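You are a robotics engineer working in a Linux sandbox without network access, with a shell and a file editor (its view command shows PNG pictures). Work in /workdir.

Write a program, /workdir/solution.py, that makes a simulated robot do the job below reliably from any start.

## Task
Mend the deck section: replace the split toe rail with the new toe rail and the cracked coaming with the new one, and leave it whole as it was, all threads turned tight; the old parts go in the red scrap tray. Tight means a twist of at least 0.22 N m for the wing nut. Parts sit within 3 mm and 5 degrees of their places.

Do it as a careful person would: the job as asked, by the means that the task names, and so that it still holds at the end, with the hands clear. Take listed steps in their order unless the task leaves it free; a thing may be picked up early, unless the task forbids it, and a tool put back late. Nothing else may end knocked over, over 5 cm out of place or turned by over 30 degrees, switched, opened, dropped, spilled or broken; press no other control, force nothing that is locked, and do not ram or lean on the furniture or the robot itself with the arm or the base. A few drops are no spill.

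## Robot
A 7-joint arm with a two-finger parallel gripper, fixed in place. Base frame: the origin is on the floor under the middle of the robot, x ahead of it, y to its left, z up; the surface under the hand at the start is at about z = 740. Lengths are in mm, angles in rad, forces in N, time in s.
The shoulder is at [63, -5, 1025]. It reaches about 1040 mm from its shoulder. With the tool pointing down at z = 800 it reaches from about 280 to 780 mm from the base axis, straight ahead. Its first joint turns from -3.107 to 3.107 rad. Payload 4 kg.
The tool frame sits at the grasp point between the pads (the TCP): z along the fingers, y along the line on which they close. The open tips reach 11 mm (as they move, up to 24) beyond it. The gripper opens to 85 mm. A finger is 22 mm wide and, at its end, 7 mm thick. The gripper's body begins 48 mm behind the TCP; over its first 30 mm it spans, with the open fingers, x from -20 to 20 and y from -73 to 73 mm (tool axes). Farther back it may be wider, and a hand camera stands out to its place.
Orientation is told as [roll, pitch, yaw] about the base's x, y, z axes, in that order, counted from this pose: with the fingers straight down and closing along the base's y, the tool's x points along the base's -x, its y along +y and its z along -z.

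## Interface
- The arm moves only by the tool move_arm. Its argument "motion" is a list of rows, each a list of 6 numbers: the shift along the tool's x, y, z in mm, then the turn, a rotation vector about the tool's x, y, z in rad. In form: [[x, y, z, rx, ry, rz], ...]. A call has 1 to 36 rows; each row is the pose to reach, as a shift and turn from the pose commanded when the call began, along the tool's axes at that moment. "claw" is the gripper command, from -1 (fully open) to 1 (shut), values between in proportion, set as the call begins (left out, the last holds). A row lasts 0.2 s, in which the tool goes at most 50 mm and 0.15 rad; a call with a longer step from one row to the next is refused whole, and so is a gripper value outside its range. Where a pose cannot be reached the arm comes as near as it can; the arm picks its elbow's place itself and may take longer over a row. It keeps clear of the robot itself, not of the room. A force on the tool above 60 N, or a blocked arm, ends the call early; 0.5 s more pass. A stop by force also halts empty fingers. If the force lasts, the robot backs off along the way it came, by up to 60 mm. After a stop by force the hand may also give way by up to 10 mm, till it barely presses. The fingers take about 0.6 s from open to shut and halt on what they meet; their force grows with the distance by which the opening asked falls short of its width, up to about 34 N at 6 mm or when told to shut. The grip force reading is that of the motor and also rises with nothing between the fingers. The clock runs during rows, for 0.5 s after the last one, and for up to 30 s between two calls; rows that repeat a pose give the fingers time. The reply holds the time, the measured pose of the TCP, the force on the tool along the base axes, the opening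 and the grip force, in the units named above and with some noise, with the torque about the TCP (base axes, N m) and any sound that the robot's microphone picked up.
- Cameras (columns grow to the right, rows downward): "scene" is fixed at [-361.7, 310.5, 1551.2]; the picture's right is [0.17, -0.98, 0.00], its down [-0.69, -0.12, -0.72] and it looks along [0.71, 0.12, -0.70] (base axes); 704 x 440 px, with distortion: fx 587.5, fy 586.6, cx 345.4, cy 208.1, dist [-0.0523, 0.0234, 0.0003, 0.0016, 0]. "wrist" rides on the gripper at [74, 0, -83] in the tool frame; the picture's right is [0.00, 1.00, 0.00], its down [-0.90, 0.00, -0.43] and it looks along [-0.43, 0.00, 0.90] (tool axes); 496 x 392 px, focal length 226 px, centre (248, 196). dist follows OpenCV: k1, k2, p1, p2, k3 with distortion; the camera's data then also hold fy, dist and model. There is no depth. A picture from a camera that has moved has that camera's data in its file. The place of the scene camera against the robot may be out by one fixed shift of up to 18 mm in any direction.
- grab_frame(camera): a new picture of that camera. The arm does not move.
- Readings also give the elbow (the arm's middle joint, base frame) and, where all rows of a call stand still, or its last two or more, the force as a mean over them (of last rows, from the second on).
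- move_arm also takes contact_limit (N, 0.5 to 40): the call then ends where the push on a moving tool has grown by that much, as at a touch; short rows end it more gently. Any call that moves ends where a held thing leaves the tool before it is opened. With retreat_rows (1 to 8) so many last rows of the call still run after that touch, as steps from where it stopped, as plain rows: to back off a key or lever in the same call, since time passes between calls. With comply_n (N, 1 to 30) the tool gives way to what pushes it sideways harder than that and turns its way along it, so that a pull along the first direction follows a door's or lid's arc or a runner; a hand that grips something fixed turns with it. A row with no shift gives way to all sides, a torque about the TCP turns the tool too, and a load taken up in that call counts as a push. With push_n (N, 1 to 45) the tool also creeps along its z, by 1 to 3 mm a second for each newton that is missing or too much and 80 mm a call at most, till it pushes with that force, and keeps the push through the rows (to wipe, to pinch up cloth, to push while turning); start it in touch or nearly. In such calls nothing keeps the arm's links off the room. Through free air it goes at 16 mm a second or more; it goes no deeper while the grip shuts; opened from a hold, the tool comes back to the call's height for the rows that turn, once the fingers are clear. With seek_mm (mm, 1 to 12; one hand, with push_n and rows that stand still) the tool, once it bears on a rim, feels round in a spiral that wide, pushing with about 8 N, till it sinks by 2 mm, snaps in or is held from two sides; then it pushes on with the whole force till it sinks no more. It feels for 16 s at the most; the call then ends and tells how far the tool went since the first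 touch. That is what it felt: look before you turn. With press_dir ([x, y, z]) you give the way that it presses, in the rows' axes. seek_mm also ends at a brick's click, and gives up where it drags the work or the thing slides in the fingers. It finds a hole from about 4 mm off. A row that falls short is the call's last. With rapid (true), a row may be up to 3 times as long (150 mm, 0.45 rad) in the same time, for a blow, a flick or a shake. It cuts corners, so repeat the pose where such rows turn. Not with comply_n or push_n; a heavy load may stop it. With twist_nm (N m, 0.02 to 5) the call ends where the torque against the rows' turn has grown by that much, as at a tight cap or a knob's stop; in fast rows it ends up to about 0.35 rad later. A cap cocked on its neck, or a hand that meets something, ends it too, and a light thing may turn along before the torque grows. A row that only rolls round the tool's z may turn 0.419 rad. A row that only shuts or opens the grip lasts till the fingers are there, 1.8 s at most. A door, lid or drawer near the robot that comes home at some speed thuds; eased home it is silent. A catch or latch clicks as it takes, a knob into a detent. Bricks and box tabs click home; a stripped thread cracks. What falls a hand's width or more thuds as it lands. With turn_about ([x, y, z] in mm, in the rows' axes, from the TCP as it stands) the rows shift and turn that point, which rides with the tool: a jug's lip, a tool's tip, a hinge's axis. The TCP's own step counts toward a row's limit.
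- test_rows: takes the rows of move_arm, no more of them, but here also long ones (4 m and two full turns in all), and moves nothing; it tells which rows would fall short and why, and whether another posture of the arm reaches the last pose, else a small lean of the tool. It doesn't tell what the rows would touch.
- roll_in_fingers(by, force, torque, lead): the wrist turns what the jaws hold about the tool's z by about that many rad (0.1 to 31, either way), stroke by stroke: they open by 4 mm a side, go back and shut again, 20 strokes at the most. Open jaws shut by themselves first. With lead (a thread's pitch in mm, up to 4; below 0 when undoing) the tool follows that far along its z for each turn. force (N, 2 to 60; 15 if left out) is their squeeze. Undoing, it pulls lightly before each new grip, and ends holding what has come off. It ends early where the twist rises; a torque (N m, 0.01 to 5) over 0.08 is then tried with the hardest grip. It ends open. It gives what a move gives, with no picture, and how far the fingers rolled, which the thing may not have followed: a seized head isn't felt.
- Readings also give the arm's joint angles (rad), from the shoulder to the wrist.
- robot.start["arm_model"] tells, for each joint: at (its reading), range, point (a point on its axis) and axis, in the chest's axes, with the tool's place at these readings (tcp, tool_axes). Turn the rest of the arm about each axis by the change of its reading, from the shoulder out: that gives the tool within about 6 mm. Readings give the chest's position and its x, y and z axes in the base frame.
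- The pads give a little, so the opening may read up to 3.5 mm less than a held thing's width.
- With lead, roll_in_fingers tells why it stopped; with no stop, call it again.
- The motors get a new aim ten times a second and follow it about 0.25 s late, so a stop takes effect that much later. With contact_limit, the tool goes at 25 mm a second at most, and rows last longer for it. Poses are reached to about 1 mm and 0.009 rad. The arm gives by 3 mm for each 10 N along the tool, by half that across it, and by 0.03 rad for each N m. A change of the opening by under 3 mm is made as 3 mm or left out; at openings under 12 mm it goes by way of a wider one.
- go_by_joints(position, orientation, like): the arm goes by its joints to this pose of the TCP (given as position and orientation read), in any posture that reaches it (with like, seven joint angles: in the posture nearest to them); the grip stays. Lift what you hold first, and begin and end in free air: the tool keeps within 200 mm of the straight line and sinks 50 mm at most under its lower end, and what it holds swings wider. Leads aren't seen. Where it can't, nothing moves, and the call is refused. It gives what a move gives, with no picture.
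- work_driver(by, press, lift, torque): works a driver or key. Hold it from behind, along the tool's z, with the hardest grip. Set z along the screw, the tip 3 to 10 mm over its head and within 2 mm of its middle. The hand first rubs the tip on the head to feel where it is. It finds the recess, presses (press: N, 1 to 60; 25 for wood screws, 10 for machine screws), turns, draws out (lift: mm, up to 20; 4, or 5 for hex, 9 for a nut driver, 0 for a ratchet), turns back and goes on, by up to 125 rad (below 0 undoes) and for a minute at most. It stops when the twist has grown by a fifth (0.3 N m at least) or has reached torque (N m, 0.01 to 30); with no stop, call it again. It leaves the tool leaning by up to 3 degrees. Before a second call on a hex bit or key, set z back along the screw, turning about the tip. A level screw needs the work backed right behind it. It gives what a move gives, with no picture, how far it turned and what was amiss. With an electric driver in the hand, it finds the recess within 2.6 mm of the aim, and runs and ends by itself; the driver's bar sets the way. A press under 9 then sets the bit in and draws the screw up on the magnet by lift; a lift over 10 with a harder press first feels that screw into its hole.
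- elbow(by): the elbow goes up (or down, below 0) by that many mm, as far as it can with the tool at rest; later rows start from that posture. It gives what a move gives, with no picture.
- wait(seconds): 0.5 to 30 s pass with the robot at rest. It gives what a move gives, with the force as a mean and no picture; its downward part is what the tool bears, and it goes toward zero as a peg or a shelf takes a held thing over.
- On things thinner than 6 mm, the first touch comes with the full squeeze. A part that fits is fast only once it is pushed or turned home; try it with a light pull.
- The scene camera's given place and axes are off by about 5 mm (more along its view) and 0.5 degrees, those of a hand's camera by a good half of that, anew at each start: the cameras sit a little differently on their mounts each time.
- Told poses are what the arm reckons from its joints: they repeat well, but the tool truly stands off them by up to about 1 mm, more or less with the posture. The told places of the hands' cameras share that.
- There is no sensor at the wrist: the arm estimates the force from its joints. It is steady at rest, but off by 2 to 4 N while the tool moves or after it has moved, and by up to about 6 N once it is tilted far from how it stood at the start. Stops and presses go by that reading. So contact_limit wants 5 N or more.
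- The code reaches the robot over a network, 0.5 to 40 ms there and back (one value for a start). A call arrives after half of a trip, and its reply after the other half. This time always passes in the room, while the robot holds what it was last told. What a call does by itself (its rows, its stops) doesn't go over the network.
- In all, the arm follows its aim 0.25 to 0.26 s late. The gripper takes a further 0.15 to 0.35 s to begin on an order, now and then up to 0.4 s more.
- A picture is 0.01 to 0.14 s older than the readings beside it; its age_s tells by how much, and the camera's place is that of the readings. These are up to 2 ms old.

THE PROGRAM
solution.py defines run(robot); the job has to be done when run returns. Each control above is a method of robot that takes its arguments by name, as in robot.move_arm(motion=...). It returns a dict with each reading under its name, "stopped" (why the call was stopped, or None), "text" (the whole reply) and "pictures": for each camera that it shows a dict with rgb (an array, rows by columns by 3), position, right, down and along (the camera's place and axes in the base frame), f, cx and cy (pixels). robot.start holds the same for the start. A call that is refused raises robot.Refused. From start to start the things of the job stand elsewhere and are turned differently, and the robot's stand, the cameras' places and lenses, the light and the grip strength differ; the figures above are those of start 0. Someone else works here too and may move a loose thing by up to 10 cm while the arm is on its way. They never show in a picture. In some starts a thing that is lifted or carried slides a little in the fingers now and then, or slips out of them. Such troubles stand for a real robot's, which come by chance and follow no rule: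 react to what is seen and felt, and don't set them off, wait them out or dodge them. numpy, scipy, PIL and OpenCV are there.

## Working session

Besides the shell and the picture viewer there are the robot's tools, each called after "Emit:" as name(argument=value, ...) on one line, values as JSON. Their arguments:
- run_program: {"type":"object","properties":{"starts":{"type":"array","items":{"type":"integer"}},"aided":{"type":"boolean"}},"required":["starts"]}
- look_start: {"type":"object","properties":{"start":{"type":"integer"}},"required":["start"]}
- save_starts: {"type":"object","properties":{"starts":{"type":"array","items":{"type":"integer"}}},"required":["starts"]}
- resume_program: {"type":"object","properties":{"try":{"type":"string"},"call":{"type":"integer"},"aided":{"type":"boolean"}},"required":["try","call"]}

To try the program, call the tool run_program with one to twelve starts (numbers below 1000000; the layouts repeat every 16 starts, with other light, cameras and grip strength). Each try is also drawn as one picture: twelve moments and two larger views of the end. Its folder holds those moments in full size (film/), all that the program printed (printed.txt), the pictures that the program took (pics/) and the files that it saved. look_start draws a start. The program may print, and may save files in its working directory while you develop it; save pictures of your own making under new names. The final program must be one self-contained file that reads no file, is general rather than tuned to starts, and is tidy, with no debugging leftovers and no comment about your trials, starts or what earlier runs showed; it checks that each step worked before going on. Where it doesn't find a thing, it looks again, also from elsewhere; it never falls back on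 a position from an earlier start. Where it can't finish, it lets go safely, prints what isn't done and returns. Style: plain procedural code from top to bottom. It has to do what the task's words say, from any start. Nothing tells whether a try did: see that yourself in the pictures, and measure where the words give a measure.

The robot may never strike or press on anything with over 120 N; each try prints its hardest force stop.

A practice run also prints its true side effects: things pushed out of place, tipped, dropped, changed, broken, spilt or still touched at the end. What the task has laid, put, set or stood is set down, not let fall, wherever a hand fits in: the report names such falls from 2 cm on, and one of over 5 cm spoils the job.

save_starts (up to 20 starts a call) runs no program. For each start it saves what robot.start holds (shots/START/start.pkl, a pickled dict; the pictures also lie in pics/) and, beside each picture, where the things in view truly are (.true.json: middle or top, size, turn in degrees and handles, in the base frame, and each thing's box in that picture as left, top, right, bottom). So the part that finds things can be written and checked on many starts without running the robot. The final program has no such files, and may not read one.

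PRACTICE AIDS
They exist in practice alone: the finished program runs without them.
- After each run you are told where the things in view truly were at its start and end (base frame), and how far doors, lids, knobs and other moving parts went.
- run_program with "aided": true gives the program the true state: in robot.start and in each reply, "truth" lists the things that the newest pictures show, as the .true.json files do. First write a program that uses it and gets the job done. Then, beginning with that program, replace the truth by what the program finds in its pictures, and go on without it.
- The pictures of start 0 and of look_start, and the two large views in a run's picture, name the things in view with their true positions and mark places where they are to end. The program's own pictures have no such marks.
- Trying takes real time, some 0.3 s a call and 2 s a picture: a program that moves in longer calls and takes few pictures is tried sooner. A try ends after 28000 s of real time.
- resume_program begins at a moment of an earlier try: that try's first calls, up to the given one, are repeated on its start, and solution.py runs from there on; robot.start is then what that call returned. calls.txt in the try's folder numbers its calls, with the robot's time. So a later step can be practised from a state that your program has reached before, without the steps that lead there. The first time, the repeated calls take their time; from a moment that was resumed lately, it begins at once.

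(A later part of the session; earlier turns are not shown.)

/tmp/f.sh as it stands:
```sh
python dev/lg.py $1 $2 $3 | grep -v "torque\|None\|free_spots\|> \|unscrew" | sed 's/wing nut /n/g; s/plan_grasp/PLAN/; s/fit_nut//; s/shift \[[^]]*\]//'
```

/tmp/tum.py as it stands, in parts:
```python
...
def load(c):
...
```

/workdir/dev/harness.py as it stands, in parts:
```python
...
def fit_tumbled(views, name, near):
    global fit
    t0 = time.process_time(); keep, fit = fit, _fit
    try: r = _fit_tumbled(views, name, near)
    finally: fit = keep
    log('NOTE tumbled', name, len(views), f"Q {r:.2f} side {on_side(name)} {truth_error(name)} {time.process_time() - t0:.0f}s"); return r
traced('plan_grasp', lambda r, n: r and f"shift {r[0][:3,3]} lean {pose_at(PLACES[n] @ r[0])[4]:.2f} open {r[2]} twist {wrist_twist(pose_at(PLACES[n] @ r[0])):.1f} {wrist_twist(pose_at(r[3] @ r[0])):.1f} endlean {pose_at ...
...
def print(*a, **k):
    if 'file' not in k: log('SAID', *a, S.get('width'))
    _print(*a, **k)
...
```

Emit:
run_program(starts=[32,39,41,44,47,35], aided=true)

```text
start 32: the program ran to its end; ended at 1769 s after 1072 calls; force stops 0; side effects: none; picture: runs/031_start32/film.png
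truly, at the start (base frame, mm): new toe rail middle [205.0, 627.0, 759.0], turned 49.0 degrees; sheet track middle [295.0, 366.0, 825.0], turned -45.0 degrees; new coaming middle [156.0, 725.0, 782.0], turned 32.0 degrees; coaming cap middle [373.0, 443.0, 872.0], turned -45.0 degrees; wing nut middle [224.0, 436.0, 840.0], turned -45.0 degrees; wing nut middle [366.0, 295.0, 840.0], turned -45.0 degrees; wing nut middle [302.0, 514.0, 888.0], turned -45.0 degrees; wing nut middle [443.0, 373.0, 888.0], turned -45.0 degrees; split toe rail middle [295.0, 366.0, 801.0], turned -45.0 degrees; cracked coaming middle [373.0, 443.0, 824.0], turned -45.0 degrees; red scrap tray top [583.0, 209.0, 744.0], turned -45.0 degrees; red scrap tray middle [583.0, 209.0, 757.0], turned -45.0 degrees
truly, at the end (base frame, mm): new toe rail middle [2.0, 568.0, 756.0], turned -45.0 degrees; sheet track middle [279.0, 278.0, 745.0], turned -45.0 degrees; new coaming middle [156.0, 725.0, 782.0], turned 32.0 degrees; coaming cap middle [373.0, 443.0, 872.0], turned -45.0 degrees; wing nut middle [377.0, 574.0, 751.0], turned 112.0 degrees; wing nut middle [504.0, 447.0, 751.0], turned -69.0 degrees; wing nut middle [302.0, 514.0, 888.0], turned -45.0 degrees; wing nut middle [443.0, 373.0, 888.0], turned -45.0 degrees; split toe rail middle [558.0, 234.0, 763.0], turned 45.0 degrees; cracked coaming middle [373.0, 443.0, 824.0], turned -45.0 degrees; red scrap tray top [582.0, 209.0, 744.0], turned -45.0 degrees; red scrap tray middle [582.0, 209.0, 757.0], turned -45.0 degrees
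Trouble: TESTDROP sheet track.
Trouble: TESTDROP split toe rail.
Trouble: the new toe rail is not where it seemed to be.
Trouble: TESTDROP new toe rail.
Trouble: the new toe rail does not come to lie where it can be gripped.
Trouble: the new toe rail does not come to lie where it can be gripped.
Trouble: the new toe rail does not come to lie where it can be gripped.
Trouble: the new toe rail does not come to lie where it can be gripped.
Not done: fit the new toe rail.
Not done: put the sheet track back.

start 39: the program ran to its end; ended at 860 s after 516 calls; force stops 0; side effects: none; picture: runs/031_start39/film.png
truly, at the start (base frame, mm): new toe rail middle [358.0, 515.0, 759.0], turned 23.0 degrees; sheet track middle [472.0, 260.0, 825.0], turned -45.0 degrees; new coaming middle [208.0, 603.0, 782.0], turned -156.0 degrees; coaming cap middle [549.0, 337.0, 872.0], turned -45.0 degrees; wing nut middle [401.0, 330.0, 840.0], turned -45.0 degrees; wing nut middle [542.0, 189.0, 840.0], turned -45.0 degrees; wing nut middle [479.0, 408.0, 888.0], turned -45.0 degrees; wing nut middle [620.0, 267.0, 888.0], turned -45.0 degrees; split toe rail middle [472.0, 260.0, 801.0], turned -45.0 degrees; cracked coaming middle [549.0, 337.0, 824.0], turned -45.0 degrees; red scrap tray top [760.0, 103.0, 744.0], turned -45.0 degrees
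truly, at the end (base frame, mm): new toe rail middle [448.0, 611.0, 756.0], turned 44.0 degrees; sheet track middle [411.0, 196.0, 745.0], turned -42.0 degrees; new coaming middle [208.0, 603.0, 782.0], turned -156.0 degrees; coaming cap middle [549.0, 337.0, 872.0], turned -45.0 degrees; wing nut middle [560.0, 461.0, 751.0], turned 112.0 degrees; wing nut middle [680.0, 341.0, 751.0], turned 113.0 degrees; wing nut middle [479.0, 408.0, 888.0], turned -45.0 degrees; wing nut middle [620.0, 267.0, 888.0], turned -45.0 degrees; split toe rail middle [737.0, 127.0, 760.0], turned 45.0 degrees; cracked coaming middle [549.0, 337.0, 824.0], turned -45.0 degrees; red scrap tray top [762.0, 101.0, 744.0], turned -46.0 degrees
Trouble: TESTDROP sheet track.
Trouble: TESTDROP split toe rail.
Trouble: TESTDROP new toe rail.
Trouble: the new toe rail is not where it seemed to be.
Trouble: the new toe rail tipped in the fingers.
Trouble: the arm was stopped on its way: out of reach.
Trouble: the new toe rail slipped out of the fingers.
Trouble: the new toe rail tipped in the fingers.
Not done: fit the new toe rail.
Not done: put the sheet track back.

start 41: the program ran to its end; ended at 604 s after 377 calls; force stops 0; side effects: none; picture: runs/031_start41/film.png
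truly, at the start (base frame, mm): new toe rail middle [406.0, 532.0, 759.0], turned 44.0 degrees; sheet track middle [507.0, 295.0, 825.0], turned -45.0 degrees; new coaming middle [350.0, 617.0, 782.0], turned -135.0 degrees; coaming cap middle [585.0, 373.0, 872.0], turned -45.0 degrees; wing nut middle [436.0, 366.0, 840.0], turned -45.0 degrees; wing nut middle [578.0, 224.0, 840.0], turned -45.0 degrees; wing nut middle [514.0, 443.0, 888.0], turned -45.0 degrees; wing nut middle [655.0, 302.0, 888.0], turned -45.0 degrees; split toe rail middle [507.0, 295.0, 801.0], turned -45.0 degrees; cracked coaming middle [585.0, 373.0, 824.0], turned -45.0 degrees; red scrap tray top [795.0, 138.0, 744.0], turned -45.0 degrees; red scrap tray middle [795.0, 138.0, 757.0], turned -45.0 degrees
truly, at the end (base frame, mm): new toe rail middle [507.0, 295.0, 801.0], turned -45.0 degrees; sheet track middle [508.0, 295.0, 825.0], turned -45.0 degrees; new coaming middle [350.0, 617.0, 782.0], turned -136.0 degrees; coaming cap middle [585.0, 373.0, 872.0], turned -45.0 degrees; wing nut middle [243.0, 426.0, 751.0], turned 112.0 degrees; wing nut middle [299.0, 369.0, 751.0], turned 112.0 degrees; wing nut middle [514.0, 443.0, 888.0], turned -45.0 degrees; wing nut middle [655.0, 302.0, 888.0], turned -45.0 degrees; split toe rail middle [772.0, 165.0, 763.0], turned 45.0 degrees; cracked coaming middle [585.0, 373.0, 824.0], turned -45.0 degrees; red scrap tray top [796.0, 138.0, 744.0], turned -45.0 degrees
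Trouble: TESTDROP sheet track.
Trouble: TESTDROP split toe rail.
Trouble: TESTDROP new toe rail.
Trouble: TESTDROP sheet track.
The deck section is mended.

start 44: the program ran to its end; ended at 600 s after 378 calls; force stops 0; side effects: none; picture: runs/031_start44/film.png
truly, at the start (base frame, mm): new toe rail middle [373.0, 539.0, 759.0], turned 50.0 degrees; sheet track middle [401.0, 260.0, 825.0], turned -45.0 degrees; new coaming middle [231.0, 674.0, 782.0], turned -174.0 degrees; coaming cap middle [479.0, 337.0, 872.0], turned -45.0 degrees; wing nut middle [330.0, 330.0, 840.0], turned -45.0 degrees; wing nut middle [472.0, 189.0, 840.0], turned -45.0 degrees; wing nut middle [408.0, 408.0, 888.0], turned -45.0 degrees; wing nut middle [549.0, 267.0, 888.0], turned -45.0 degrees; split toe rail middle [401.0, 260.0, 801.0], turned -45.0 degrees; cracked coaming middle [479.0, 337.0, 824.0], turned -45.0 degrees; red scrap tray top [689.0, 103.0, 744.0], turned -45.0 degrees
truly, at the end (base frame, mm): new toe rail middle [401.0, 260.0, 801.0], turned -45.0 degrees; sheet track middle [401.0, 260.0, 825.0], turned -45.0 degrees; new coaming middle [231.0, 674.0, 782.0], turned -174.0 degrees; coaming cap middle [479.0, 337.0, 872.0], turned -45.0 degrees; wing nut middle [212.0, 425.0, 751.0], turned 112.0 degrees; wing nut middle [610.0, 341.0, 751.0], turned 112.0 degrees; wing nut middle [408.0, 408.0, 888.0], turned -45.0 degrees; wing nut middle [549.0, 267.0, 888.0], turned -45.0 degrees; split toe rail middle [668.0, 128.0, 763.0], turned 44.0 degrees; cracked coaming middle [479.0, 337.0, 824.0], turned -45.0 degrees; red scrap tray top [691.0, 103.0, 744.0], turned -46.0 degrees
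Trouble: TESTDROP sheet track.
Trouble: TESTDROP split toe rail.
Trouble: TESTDROP new toe rail.
Trouble: TESTDROP sheet track.
The deck section is mended.

start 47: the program ran to its end; ended at 646 s after 382 calls; force stops 0; side effects: none; picture: runs/031_start47/film.png
truly, at the start (base frame, mm): new toe rail middle [636.0, 208.0, 759.0], turned 2.0 degrees; sheet track middle [567.0, 0.0, 825.0], turned -90.0 degrees; new coaming middle [634.0, 377.0, 782.0], turned -18.0 degrees; coaming cap middle [677.0, 0.0, 872.0], turned -90.0 degrees; wing nut middle [567.0, 100.0, 840.0], turned -90.0 degrees; wing nut middle [567.0, -100.0, 840.0], turned -90.0 degrees; wing nut middle [677.0, 100.0, 888.0], turned -90.0 degrees; wing nut middle [677.0, -100.0, 888.0], turned -90.0 degrees; split toe rail middle [567.0, 0.0, 801.0], turned -90.0 degrees; cracked coaming middle [677.0, 0.0, 824.0], turned -90.0 degrees; red scrap tray top [660.0, -315.0, 744.0], turned -90.0 degrees
truly, at the end (base frame, mm): new toe rail middle [661.0, 253.0, 756.0], turned -2.0 degrees; sheet track middle [471.0, -18.0, 745.0], turned -90.0 degrees; new coaming middle [634.0, 377.0, 782.0], turned -18.0 degrees; coaming cap middle [677.0, 0.0, 872.0], turned -90.0 degrees; wing nut middle [771.0, 91.0, 751.0], turned 67.0 degrees; wing nut middle [772.0, -88.0, 751.0], turned -113.0 degrees; wing nut middle [677.0, 100.0, 888.0], turned -90.0 degrees; wing nut middle [677.0, -100.0, 888.0], turned -90.0 degrees; split toe rail middle [666.0, -284.0, 760.0], turned 180.0 degrees; cracked coaming middle [677.0, 0.0, 824.0], turned -90.0 degrees
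Trouble: TESTDROP sheet track.
Trouble: TESTDROP split toe rail.
Trouble: the new toe rail slipped out of the fingers.
Trouble: the new toe rail is not where it seemed to be.
Trouble: the new toe rail is not where it seemed to be.
Trouble: the new toe rail is not where it seemed to be.
Trouble: the new toe rail is not where it seemed to be.
Trouble: the new toe rail is not where it seemed to be.
Not done: fit the new toe rail.
Not done: put the sheet track back.

start 35: the program ran to its end; ended at 605 s after 377 calls; force stops 0; side effects: none; picture: runs/031_start35/film.png
truly, at the start (base frame, mm): new toe rail middle [260.0, 457.0, 759.0], turned 37.0 degrees; sheet track middle [401.0, 260.0, 825.0], turned -45.0 degrees; new coaming middle [136.0, 624.0, 782.0], turned 57.0 degrees; coaming cap middle [479.0, 337.0, 872.0], turned -45.0 degrees; wing nut middle [330.0, 330.0, 840.0], turned -45.0 degrees; wing nut middle [472.0, 189.0, 840.0], turned -45.0 degrees; wing nut middle [408.0, 408.0, 888.0], turned -45.0 degrees; wing nut middle [549.0, 267.0, 888.0], turned -45.0 degrees; split toe rail middle [401.0, 260.0, 801.0], turned -45.0 degrees; cracked coaming middle [479.0, 337.0, 824.0], turned -45.0 degrees; red scrap tray top [689.0, 103.0, 744.0], turned -45.0 degrees
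truly, at the end (base frame, mm): new toe rail middle [401.0, 260.0, 801.0], turned -45.0 degrees; sheet track middle [445.0, 306.0, 787.0], turned -46.0 degrees; new coaming middle [136.0, 624.0, 782.0], turned 57.0 degrees; coaming cap middle [479.0, 337.0, 872.0], turned -45.0 degrees; wing nut middle [435.0, 550.0, 751.0], turned 112.0 degrees; wing nut middle [401.0, 134.0, 751.0], turned 113.0 degrees; wing nut middle [408.0, 408.0, 888.0], turned -45.0 degrees; wing nut middle [549.0, 267.0, 888.0], turned -45.0 degrees; split toe rail middle [665.0, 128.0, 763.0], turned 45.0 degrees; cracked coaming middle [479.0, 337.0, 824.0], turned -45.0 degrees; red scrap tray top [689.0, 103.0, 744.0], turned -45.0 degrees
Trouble: TESTDROP sheet track.
Trouble: TESTDROP split toe rail.
Trouble: TESTDROP new toe rail.
Trouble: the sheet track is not where it seemed to be.
Trouble: TESTDROP sheet track.
Trouble: the fingers cannot get at the sheet track.
Trouble: the fingers cannot get at the sheet track.
Trouble: the fingers cannot get at the sheet track.
Trouble: the fingers cannot get at the sheet track.
Not done: put the sheet track back.
```

```bash
cd /workdir; for s in 32 39 47 35; do echo "## $s"; grep -h "tumbled\|SAID\|stand_up\|> drag\|> wipe\|fell short\|> search" runs/031_start$s/log.txt | sed 's/  */ /g; s/NOTE tumbled//' | cut -c1-150 | head -24; done; for s in 41 44; do grep -h "tumbled" runs/031_start$s/log.txt | sed 's/  */ /g; s/NOTE tumbled//' | cut -c1-150; done
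```

```text
## 32
 194 348 SAID Trouble: TESTDROP sheet track. 32.3
 210 372  sheet track 4 Q 0.89 side False at [ 50.8 -129.9 -16. ] yaw 179 up 1.00 err [-0.3 -0.2 0. ] -0.6 tilt 0 3s
 229 400 SAID Trouble: TESTDROP split toe rail. 40.5
 248 429  split toe rail 4 Q 0.96 side False at [240.6 4. 30.7] yaw -164 up 0.98 err [-0.7 0.6 -0.2] -0.3 tilt 11 2s
 280 474 SAID Trouble: the new toe rail is not where it seemed to be. 56.4
 297 500 SAID Trouble: TESTDROP new toe rail. 40.5
 313 523  new toe rail 4 Q 0.90 side True at [-19.5 -4.9 37. ] yaw -178 up 1.00 err [-0.1 -0.1 0. ] 0.3 tilt 90 3s
 313 523 > stand_up new toe rail
 313 523 > drag new toe rail
 329 557 > stand_up new toe rail
 349 587 > stand_up new toe rail
 383 640  new toe rail 4 Q 1.01 side True at [-349.2 -125.1 -5. ] yaw 180 up 1.00 err [-0.6 0.3 0. ] -0.4 tilt 90 3s
 383 640 > stand_up new toe rail
 417 697  new toe rail 4 Q 1.02 side True at [-349.7 -125.4 -5. ] yaw -0 up 1.00 err [0.8 0.1 0. ] -0.4 tilt 90 3s
 417 697 > stand_up new toe rail
 449 749  new toe rail 4 Q 1.01 side True at [-349.4 -124. -5. ] yaw -180 up 1.00 err [-1. -0.1 0. ] 0.1 tilt 90 3s
 449 749 > stand_up new toe rail
 467 779 SAID Trouble: the new toe rail does not come to lie where it can be gripped. 54.5
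 484 805  new toe rail 4 Q 1.00 side True at [-349.9 -126.6 -5. ] yaw 180 up 1.00 err [-0.6 -0.3 0. ] -0.1 tilt 90 3s
 484 805 > stand_up new toe rail
 518 859  new toe rail 4 Q 0.98 side True at [-350. -124.7 -5. ] yaw 180 up 1.00 err [ 0.3 -0.1 0. ] -0.2 tilt 90 3s
 518 859 > stand_up new toe rail
 551 912  new toe rail 4 Q 1.03 side True at [-349.2 -124.3 -5. ] yaw 179 up 1.00 err [0.2 0.2 0. ] -0.2 tilt 90 3s
 551 912 > stand_up new toe rail
## 39
 200 380 SAID Trouble: TESTDROP sheet track. 32.5
 216 400  sheet track 4 Q 1.05 side False at [ 3.2 -144.4 -16. ] yaw -177 up 1.00 err [-1.6 -0. 0. ] 0.0 tilt 0 3s
 236 432 SAID Trouble: TESTDROP split toe rail. 40.4
 254 456  split toe rail 4 Q 0.89 side True at [278.9 28.7 21.3] yaw 49 up 0.98 err [0.5 0.4 0.4] 0.7 tilt 98 3s
 293 510 SAID Trouble: TESTDROP new toe rail. 40.4
 308 529  new toe rail 4 Q 0.95 side True at [-53.7 -14.6 37. ] yaw 175 up 1.00 err [-1.2 0.1 0. ] 0.2 tilt 90 3s
 308 529 > stand_up new toe rail
 308 529 > drag new toe rail
 322 559 > stand_up new toe rail
 355 609  new toe rail 4 Q 0.85 side True at [-265.5 160. -5. ] yaw -90 up 1.00 err [-1.1 0.9 0. ] 0.2 tilt 90 2s
 355 609 > stand_up new toe rail
 385 654  new toe rail 4 Q 0.81 side True at [-266.3 159.5 -5. ] yaw 91 up 1.00 err [-0.1 -0.7 0. ] 0.7 tilt 90 3s
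 394 667  new toe rail 7 Q 0.86 side True at [-266.4 159.5 -5. ] yaw 90 up 1.00 err [-0.1 -0.7 0. ] 0.5 tilt 90 5s
 394 667 > stand_up new toe rail
 424 713  new toe rail 4 Q 0.85 side True at [-262.8 161.1 -5. ] yaw -90 up 1.00 err [-0.8 0.7 0. ] 0.7 tilt 90 2s
 424 713 > stand_up new toe rail
 428 725 SAID Trouble: the new toe rail is not where it seemed to be. 62.4
 433 730 > stand_up new toe rail
 464 772  new toe rail 4 Q 0.91 side True at [-269.9 190.2 -5. ] yaw -90 up 1.00 err [-0.2 0.7 0. ] 1.0 tilt 90 2s
 464 772 > stand_up new toe rail
 474 790 SAID Trouble: the new toe rail tipped in the fingers. 38.0
 475 795 NOTE fell short [469.5 638.8 942.6 0. 0.1 -2.4] [463.4 629.3 942.9 -0. 0.2 -2.4] [ 1. 1.2 0.4 0. -0.4 1.7 -0.2] [-1.2, 2.7, -2.1]
 475 795 SAID Trouble: the arm was stopped on its way: out of reach. 38.0
 476 797 SAID Trouble: the new toe rail slipped out of the fingers. 27.6
## 47
 193 367 SAID Trouble: TESTDROP sheet track. 32.5
 208 386  sheet track 4 Q 1.03 side False at [ 18.2 -153.2 -16. ] yaw 0 up 1.00 err [ 0.6 -1. 0. ] -0.0 tilt 0 3s
 228 423 SAID Trouble: TESTDROP split toe rail. 40.3
 246 447  split toe rail 4 Q 0.98 side True at [331.6 55.9 -1. ] yaw 101 up 1.00 err [-1.5 -0.9 0. ] 0.1 tilt 90 3s
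 273 484 > drag new toe rail
 297 514 SAID Trouble: the new toe rail slipped out of the fingers. 0.0
 312 535  new toe rail 4 Q 0.95 side True at [-282.5 37.9 -5. ] yaw -91 up 1.00 err [0.6 1.1 0. ] -0.3 tilt 90 2s
 312 535 > stand_up new toe rail
 312 535 > drag new toe rail
 325 561 > stand_up new toe rail
 325 561 > drag new toe rail
 330 570 SAID Trouble: the new toe rail is not where it seemed to be. 62.3
 335 575 > stand_up new toe rail
 335 575 > drag new toe rail
 339 583 SAID Trouble: the new toe rail is not where it seemed to be. 62.3
 344 588 > stand_up new toe rail
 344 588 > drag new toe rail
 348 596 SAID Trouble: the new toe rail is not where it seemed to be. 62.3
 353 601 > stand_up new toe rail
 353 601 > drag new toe rail
 366 620 > stand_up new toe rail
 366 620 > drag new toe rail
 370 628 SAID Trouble: the new toe rail is not where it seemed to be. 62.3
 375 633 > stand_up new toe rail
## 35
 189 347 SAID Trouble: TESTDROP sheet track. 32.5
 204 366  sheet track 4 Q 1.02 side False at [ 18.5 147.3 -16. ] yaw 179 up 1.00 err [ 1.5 -0.2 0. ] 0.4 tilt 0 2s
 222 396 SAID Trouble: TESTDROP split toe rail. 40.3
 241 421  split toe rail 4 Q 1.04 side False at [281.4 32.5 2. ] yaw 87 up 1.00 err [0.1 0.1 0. ] 0.1 tilt 0 2s
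 280 467 SAID Trouble: TESTDROP new toe rail. 40.3
 295 487  new toe rail 4 Q 1.02 side False at [-290.8 -6. -2. ] yaw -94 up 1.00 err [-0.2 -0.2 0. ] 0.1 tilt 180 2s
 326 532 SAID Trouble: the sheet track is not where it seemed to be. 48.4
 343 551 SAID Trouble: TESTDROP sheet track. 32.5
 358 569  sheet track 4 Q 0.98 side False at [-3.1 7.3 26. ] yaw -1 up 1.00 err [-1.7 0.2 0. ] 0.2 tilt 0 3s
 358 569 > drag sheet track
 358 569 SAID Trouble: the fingers cannot get at the sheet track. 85.3
 364 582 > drag sheet track
 364 582 SAID Trouble: the fingers cannot get at the sheet track. 85.3
 369 589 > drag sheet track
 369 589 SAID Trouble: the fingers cannot get at the sheet track. 85.3
 374 596 > drag sheet track
 374 596 SAID Trouble: the fingers cannot get at the sheet track. 85.3
 377 605 SAID Not done: put the sheet track back. 85.3
 205 370  sheet track 4 Q 0.98 side False at [ 0.2 -138.1 -16. ] yaw -179 up 1.00 err [-0.4 0.6 0. ] -0.5 tilt 0 3s
 243 422  split toe rail 4 Q 0.97 side False at [ 57.2 -25.8 40. ] yaw -155 up 1.00 err [0.1 0.8 0. ] -0.4 tilt 0 3s
 299 499  new toe rail 4 Q 1.02 side False at [-166. -18.5 40. ] yaw -167 up 1.00 err [-0.4 0.5 0. ] -0.3 tilt 0 2s
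 353 568  sheet track 4 Q 0.99 side False at [ 0.3 -148.2 -16. ] yaw -0 up 1.00 err [ 0.6 -0.7 0. ] -0.2 tilt 180 3s
 206 365  sheet track 4 Q 1.05 side False at [ -30. -147. -16.] yaw 0 up 1.00 err [1.3 0.1 0. ] 0.2 tilt 0 3s
 244 423  split toe rail 4 Q 0.96 side False at [313.1 -0.9 18.6] yaw 72 up 0.99 err [ 0.3 -1.5 -0.5] 0.0 tilt 174 3s
 298 491  new toe rail 4 Q 1.06 side False at [-253.7 105.9 -2. ] yaw 78 up 1.00 err [ 0.1 -1.1 0. ] 0.2 tilt 180 2s
 352 562  sheet track 4 Q 1.05 side False at [ -12.2 -154.6 -16. ] yaw 172 up 1.00 err [-1.4 -0.5 0. ] -0.2 tilt 180 3s
```

```bash
cd /workdir; grep -h "new toe rail" runs/031_start35/log.txt | grep tilt | sed 's/  */ /g' | cut -c1-130 | head -8; python - <<'E'
import json,glob,collections
c=collections.Counter()
for f in glob.glob('/workdir/shots/*/**/*.true.json',recursive=True):
    d=json.load(open(f)); d=d['things'] if isinstance(d,dict) and 'things' in d else d
    for t in d:
        if 'tilt' in t: c[t['name'],t['tilt']]+=1
print(c)
E
sh /tmp/f.sh 031_start32 349 384; sh /tmp/f.sh 031_start47 325 331;  sh /tmp/f.sh 031_start39 464 480
```

```text
 30 47 fit new toe rail q 0.96 at [-239.7 -18.5 -2. ] yaw 82 up 1.00 err [-0.5 0.8 0. ] 0.3 tilt 0 
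 268 455 fit new toe rail q 1.00 at [-239.1 -17.4 -2. ] yaw 82 up 1.00 err [-0.6 -0. 0. ] 0.4 tilt 0 
 272 458 fit new toe rail q 0.86 at [-239.4 -17.1 -2. ] yaw 82 up 1.00 err [-0.3 0.3 0. ] 0.3 tilt 0 
 278 465 fit new toe rail q 0.93 at [-239.1 -17. 16.7] yaw 82 up 1.00 err [ 1.2 0.3 -1.3] 0.4 tilt 0 
 295 487 NOTE tumbled new toe rail 4 Q 1.02 side False at [-290.8 -6. -2. ] yaw -94 up 1.00 err [-0.2 -0.2 0. ] 0.1 tilt 180 2s
 300 498 fit new toe rail q 0.86 at [-290.3 -5.1 -2. ] yaw 86 up 1.00 err [ 1.1 -0.3 0. ] 0.1 tilt 180 
 306 504 fit new toe rail q 1.00 at [-290.9 -5. 17.1] yaw 86 up 1.00 err [ 1.2 0.4 -0.9] 0.2 tilt 180 
 309 510 fit new toe rail q 1.00 at [ -0.8 -57.1 125.9] yaw 0 up 1.00 err [-0.1 0.2 -1.1] 0.4 tilt 180 
Counter({('wing nut', 0): 128, ('new toe rail', 0): 32, ('sheet track', 0): 32, ('new coaming', 0): 32, ('coaming cap', 0): 32, ('split toe rail', 0): 32, ('cracked coaming', 0): 32, ('red scrap tray', 0): 4})
## 031_start32 1072   1769 
 349 587 fit new toe rail q 1.00 at [-261.1 -145.4 -5. ] yaw -0 up 1.00 err [0.3 1.3 0. ] -0.3 tilt 90 
 349 587 PLAN new toe rail  lean 0.00 open 62.0 twist 0.7 -1.2 endlean 0.00 
 354 596 fit new toe rail q 1.00 at [-261.1 -146.2 -5. ] yaw -0 up 1.00 err [0.3 0.4 0. ] -0.3 tilt 90 
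 360 603 fit new toe rail q 0.00 at [-262.5 -146.4 31.3] yaw -0 up 1.00 err [0.3 0.2 0.3] -0.3 tilt 90 
 360 603 fit new toe rail q 0.00 at [-274.5 -146.3 31.3] yaw -0 up 1.00 err [-11.7 0.2 0.3] -0.3 tilt 90 
 360 603 fit new toe rail q 0.00 at [-250.5 -146.4 31.2] yaw -0 up 1.00 err [12.3 0.2 0.3] -0.3 tilt 90 
 360 603 fit new toe rail q 0.00 at [-265.2 -146.4 28.5] yaw -0 up 0.99 err [-2.1 0.2 -2.8] -0.3 tilt 90 
 360 603 fit new toe rail q 0.00 at [-277.1 -146.3 30.4] yaw -0 up 0.99 err [-14.1 0.2 -2.8] -0.3 tilt 90 
 360 603 fit new toe rail q 0.00 at [-253.3 -146.4 26.7] yaw -0 up 0.99 err [ 9.9 0.2 -2.8] -0.3 tilt 90 
 360 603 fit new toe rail q 0.00 at [-260.2 -146.4 34.4] yaw -0 up 0.99 err [3. 0.2 2.9] -0.3 tilt 90 
 360 603 fit new toe rail q 0.00 at [-272.1 -146.3 32.6] yaw -0 up 0.99 err [-9. 0.2 2.9] -0.3 tilt 90 
 360 603 fit new toe rail q 0.00 at [-249.7 -146.4 34.9] yaw -0 up 1.00 err [13.2 0.3 3.3] -0.2 tilt 90 
 360 603 fit new toe rail q 0.00 at [-315.2 -146.4 47.1] yaw 0 up 0.98 err [-54.7 0.2 4.3] -0.0 tilt 90 
 360 603 fit new toe rail q 0.00 at [-291.6 -146.8 36.2] yaw 0 up 0.99 err [-29.3 -0.1 0.4] 0.1 tilt 90 
 360 603 fit new toe rail q 0.00 at [-263.6 -146.7 29.8] yaw 0 up 0.99 err [-0.7 -0. -1.3] 0.0 tilt 90 
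 360 603 fit new toe rail q 0.00 at [-260.5 -146.7 41.2] yaw -0 up 0.99 err [ 3.7 -0. 9.8] -0.5 tilt 90 
 360 603 fit new toe rail q 0.00 at [-272.6 -146.4 38.3] yaw -0 up 0.99 err [-8.9 0.2 8.4] -0.2 tilt 90 
 360 603 fit new toe rail q 0.00 at [-248.4 -146.8 43.5] yaw -0 up 0.99 err [16. -0. 10.3] -0.5 tilt 90 
 360 603 fit new toe rail q 0.00 at [-290.7 -148.3 45.1] yaw 2 up 0.96 err [-30.9 -0.7 5.2] 1.8 tilt 90 
 360 603 fit new toe rail q 0.00 at [-297.2 -148.5 46.3] yaw 2 up 0.96 err [-37.5 -0.7 4.9] 1.7 tilt 90 
 360 603 fit new toe rail q 0.00 at [-283.2 -148.1 43.4] yaw 2 up 0.96 err [-23.2 -0.8 5.9] 1.6 tilt 90 
 360 603 fit new toe rail q 0.00 at [-223.6 -148.3 68.8] yaw -1 up 0.96 err [48.3 -0.8 25.1] -1.0 tilt 90 
 360 603 fit new toe rail q 0.00 at [-255.9 -146.6 56.1] yaw -0 up 0.96 err [13.8 0.1 22. ] -0.3 tilt 90 
 360 603 fit new toe rail q 0.00 at [-225.8 -146.8 71.7] yaw -0 up 0.94 err [48.7 0.2 25.4] -0.5 tilt 90 
 360 603 fit new toe rail q 0.00 at [-282.9 -146.3 22.4] yaw -0 up 0.62 err [ -5.7 0.2 -21.2] -0.3 tilt 90 
 360 603 fit new toe rail q 0.00 at [-290.4 -146.3 31.8] yaw -0 up 0.62 err [-17.7 0.2 -21.2] -0.3 tilt 90 
 360 603 fit new toe rail q 0.00 at [-275.5 -146.3 12.9] yaw -0 up 0.62 err [ 6.3 0.2 -21.2] -0.3 tilt 90 
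 360 603 fit new toe rail q 0.00 at [-256.7 -146.4 52.8] yaw -0 up 0.62 err [20.8 0.2 8.9] -0.3 tilt 90 
 360 603 fit new toe rail q 0.00 at [-264.2 -146.4 43.4] yaw -0 up 0.62 err [8.8 0.2 8.9] -0.3 tilt 90 
 360 603 fit new toe rail q 0.00 at [-249.2 -146.4 62.2] yaw -0 up 0.62 err [32.8 0.2 8.9] -0.3 tilt 90 
 364 611 fit new toe rail q 0.00 at [-349.4 -139.9 40.4] yaw 0 up 0.48 err [-0.4 0.3 0.4] 0.1 tilt 29 
 364 611 fit new toe rail q 0.00 at [-361.4 -139.9 40.4] yaw 0 up 0.48 err [-12.4 0.3 0.4] 0.1 tilt 29 
 364 611 fit new toe rail q 0.00 at [-337.4 -139.8 40.5] yaw 0 up 0.48 err [11.6 0.3 0.4] 0.1 tilt 29 
 364 611 fit new toe rail q 0.00 at [-354. -135. 39.8] yaw 8 up 0.48 err [-4.4 2.1 -4.8] 7.5 tilt 29 
 364 611 fit new toe rail q 0.00 at [-368.7 -138.2 40.7] yaw 2 up 0.48 err [-19.7 1.5 -1.7] 2.2 tilt 29 
 364 611 fit new toe rail q 0.00 at [-340.3 -135.9 38.3] yaw 8 up 0.48 err [ 9.2 0.3 -2.8] 7.6 tilt 29 
 364 611 fit new toe rail q 0.00 at [-347.2 -142.6 42. ] yaw -7 up 0.48 err [2.3 0.3 3.2] -7.5 tilt 29 
 364 611 fit new toe rail q 0.00 at [-359. -141. 41.] yaw -7 up 0.48 err [-9.7 0.3 3.2] -7.5 tilt 29 
 364 611 fit new toe rail q 0.00 at [-336.7 -143.1 43.5] yaw -2 up 0.48 err [12.5 1.4 4.1] -2.5 tilt 29 
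 364 611 fit new toe rail q 0.00 at [-388.9 -151.3 46.8] yaw 11 up 0.47 err [-41.8 0.9 5. ] 10.7 tilt 29 
 364 611 fit new toe rail q 0.00 at [-389.9 -150.4 46. ] yaw 10 up 0.48 err [-42.5 0.7 4.4] 9.9 tilt 29 
 364 611 fit new toe rail q 0.00 at [-363.6 -145.5 43.7] yaw 10 up 0.48 err [-15.6 0.6 4. ] 9.8 tilt 29 
 364 611 fit new toe rail q 0.00 at [-347.6 -148.2 46.6] yaw -7 up 0.48 err [ 3. 1.6 10.4] -7.1 tilt 29 
 364 611 fit new toe rail q 0.00 at [-359.7 -145.9 45.1] yaw -7 up 0.48 err [-9.5 1.5 9.3] -6.6 tilt 29 
 364 611 fit new toe rail q 0.00 at [-335.5 -149.8 47.6] yaw -7 up 0.48 err [15.2 1.6 10.5] -7.0 tilt 29 
 364 611 fit new toe rail q 0.00 at [-386. -159.3 54.1] yaw 18 up 0.46 err [-43.2 2. 9.5] 17.7 tilt 29 
 364 611 fit new toe rail q 0.00 at [-383.2 -163.5 53.9] yaw 22 up 0.44 err [-42.4 1.1 11.4] 21.5 tilt 29 
 364 611 fit new toe rail q 0.00 at [-373.9 -154.9 51.2] yaw 17 up 0.46 err [-29.9 2. 9.1] 17.3 tilt 29 
 364 611 fit new toe rail q 0.00 at [-306.5 -176.1 59.9] yaw -16 up 0.46 err [53.3 0.2 26.5] -16.1 tilt 29 
 364 611 fit new toe rail q 0.00 at [-353.3 -146.1 43.9] yaw -31 up 0.40 err [0.7 0.3 8.7] -30.9 tilt 29 
 364 611 fit new toe rail q 0.00 at [-333.5 -157.9 50.5] yaw -31 up 0.40 err [24.7 0.3 8.7] -30.9 tilt 29 
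 364 611 fit new toe rail q 0.00 at [-369.9 -132.1 36. ] yaw 48 up 0.30 err [ -6.3 0.3 -21.7] 47.8 tilt 29 
 364 611 fit new toe rail q 0.00 at [-377.4 -140.3 40.6] yaw 48 up 0.30 err [-18.3 0.3 -21.7] 47.8 tilt 29 
 364 611 fit new toe rail q 0.00 at [-362.4 -123.8 31.5] yaw 48 up 0.30 err [ 5.7 0.3 -21.7] 47.8 tilt 29 
 364 611 fit new toe rail q 0.00 at [-343.7 -158.7 50.9] yaw -48 up 0.30 err [20.5 0.3 9.5] -47.8 tilt 29 
 364 611 fit new toe rail q 0.00 at [-351.2 -150.5 46.3] yaw -48 up 0.30 err [8.5 0.3 9.5] -47.8 tilt 29 
 364 611 fit new toe rail q 0.00 at [-336.3 -166.9 55.5] yaw -48 up 0.30 err [32.5 0.3 9.5] -47.8 tilt 29 
 383 640 NOTE tumbled new toe rail 4 Q 1.01 side True at [-349.2 -125.1 -5. ] yaw 180 up 1.00 err [-0.6 0.3 0. ] -0.4 tilt 90 3s
 383 640 PLAN new toe rail  lean 0.00 open 62.0 twist 0.7 -1.2 endlean 0.00 
## 031_start47  382    646 
 325 561 fit new toe rail q 0.86 at [-267.4 36.2 -3.6] yaw 89 up 1.00 err [-1.3 -1.2 1.4] -0.5 tilt 90 
 330 570 fit new toe rail q 0.29 at [-268. 31.8 -3.6] yaw 89 up 1.00 err [-5.7 -0.7 1.4] -0.4 tilt 90 
 330 570 fit new toe rail q 1.00 at [-265.7 128.6 -5. ] yaw 89 up 1.00 err [91.1 -0.7 0. ] -0.4 tilt 90 
 330 570 SAID Trouble: the new toe rail is not where it seemed to be. 62.3
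## 031_start39  516    860 
 464 772 NOTE tumbled new toe rail 4 Q 0.91 side True at [-269.9 190.2 -5. ] yaw -90 up 1.00 err [-0.2 0.7 0. ] 1.0 tilt 90 2s
 464 772 PLAN new toe rail  lean 0.15 open 54.0 twist -0.2 0.4 endlean 0.07 
 468 784 fit new toe rail q 1.00 at [-270.1 190.2 -5. ] yaw 90 up 1.00 err [ 0.2 -0.4 0. ] 0.9 tilt 90 
 474 790 fit new toe rail q 0.00 at [-270.1 190.2 15.2] yaw 90 up 1.00 err [ 0.2 -0.5 0.2] 0.1 tilt 90 
 474 790 fit new toe rail q 0.00 at [-270. 178.2 15.1] yaw 90 up 1.00 err [-11.8 -0.5 0.2] 0.1 tilt 90 
 474 790 fit new toe rail q 0.00 at [-270.1 202.2 15.2] yaw 90 up 1.00 err [12.2 -0.5 0.2] 0.1 tilt 90 
 474 790 fit new toe rail q 0.00 at [-270. 192.9 12.2] yaw 90 up 0.99 err [ 2.5 -0.5 -3.2] 0.1 tilt 90 
 474 790 fit new toe rail q 0.00 at [-270. 181.1 10.4] yaw 90 up 0.99 err [-9.5 -0.5 -3.2] 0.1 tilt 90 
 474 790 fit new toe rail q 0.00 at [-270.1 204.8 14. ] yaw 90 up 0.99 err [14.5 -0.5 -3.2] 0.1 tilt 90 
 474 790 fit new toe rail q 0.00 at [-270.1 188.7 19.9] yaw 90 up 1.00 err [-1.5 -0.5 4.9] 0.1 tilt 90 
 474 790 fit new toe rail q 0.00 at [-269.9 176.6 20.8] yaw 90 up 1.00 err [-13.6 -0.6 5. ] 0.1 tilt 90 
 474 790 fit new toe rail q 0.00 at [-270.2 200.8 19. ] yaw 90 up 1.00 err [10.7 -0.5 4.5] 0.1 tilt 90 
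 474 790 fit new toe rail q 0.00 at [-270. 197.2 8.9] yaw 90 up 0.94 err [ 4.7 -0.5 -8.2] 0.2 tilt 90 
 474 790 fit new toe rail q 0.00 at [-270. 186. 4.8] yaw 90 up 0.94 err [-7.3 -0.5 -8.2] 0.2 tilt 90 
 474 790 fit new toe rail q 0.00 at [-270.1 208.5 13. ] yaw 90 up 0.94 err [16.7 -0.5 -8.2] 0.2 tilt 90 
 474 790 fit new toe rail q 0.00 at [-270.1 159.4 34.2] yaw 90 up 0.99 err [-33.3 -0.6 14.1] 0.0 tilt 90 
 474 790 fit new toe rail q 0.00 at [-270. 149.2 37.3] yaw 90 up 0.99 err [-43.4 -0.6 16.7] 0.1 tilt 90 
 474 790 fit new toe rail q 0.00 at [-270.1 197.9 24.8] yaw 90 up 0.99 err [ 6.6 -0.6 10.7] 0.2 tilt 90 
 474 790 fit new toe rail q 0.00 at [-270.2 218.8 22.5] yaw 90 up 0.93 err [29.5 -0.4 -3.2] 0.1 tilt 90 
 474 790 fit new toe rail q 0.00 at [-270.1 206. 17.3] yaw 90 up 0.94 err [15.7 -0.5 -3.5] 0.1 tilt 90 
 474 790 fit new toe rail q 0.00 at [-270.2 229.1 26.1] yaw 90 up 0.94 err [40.5 -0.5 -3.3] 0.2 tilt 90 
 474 790 fit new toe rail q 0.00 at [-270.1 184.4 30.1] yaw 90 up 0.83 err [-13.2 -0.5 9.3] -0.0 tilt 90 
 474 790 fit new toe rail q 0.00 at [-269.1 146.7 61.5] yaw 91 up 0.94 err [-56.8 -0.7 28.5] 0.9 tilt 90 
 474 790 fit new toe rail q 0.00 at [-270.1 194.3 23.4] yaw 90 up 0.83 err [-1.2 -0.5 9.3] -0.0 tilt 90 
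 474 790 fit new toe rail q 0.73 at [-269. 211. 5.7] yaw 91 up 0.58 err [ 4.5 -1.6 -22.5] 1.4 tilt 90 
 474 790 fit new toe rail q 1.00 at [-270.2 200.7 -4.7] yaw 90 up 0.54 err [-10.8 -0.4 -19.7] 0.2 tilt 90 
 474 790 fit new toe rail q 0.88 at [-268.8 218.5 15. ] yaw 92 up 0.58 err [ 16.4 -2.2 -23.2] 2.1 tilt 90 
 474 790 fit new toe rail q 0.00 at [-270.1 185. 38.2] yaw 90 up 0.62 err [-21.2 -0.5 10.6] -0.1 tilt 90 
 474 790 fit new toe rail q 0.00 at [-270.1 177.5 47.6] yaw 90 up 0.62 err [-33.2 -0.5 10.6] -0.1 tilt 90 
 474 790 fit new toe rail q 0.00 at [-270.1 192.5 28.8] yaw 90 up 0.62 err [-9.2 -0.5 10.6] -0.1 tilt 90 
 474 790 SAID Trouble: the new toe rail tipped in the fingers. 38.0
 475 795 ! move_arm [463.4, 629.3, 942.9] w 38.0 ['out of reach, approached as far as the arm can: row 14 (row 14: joint 4 at its end (1 is at the shoulder); sho']
 475 795 NOTE fell short [469.5 638.8 942.6 0. 0.1 -2.4] [463.4 629.3 942.9 -0. 0.2 -2.4] [ 1. 1.2 0.4 0. -0.4 1.7 -0.2] [-1.2, 2.7, -2.1]
 475 795 SAID Trouble: the arm was stopped on its way: out of reach. 38.0
 476 797 ! move_arm stopped in row 4: the held thing left the tool; the commanded pose is [463.5, 628.1, 942.6] w 27.6 ['out of reach, approached as far as the arm can: row 4 (row 4: joint 4
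 476 797 SAID Trouble: the new toe rail slipped out of the fingers. 27.6
```

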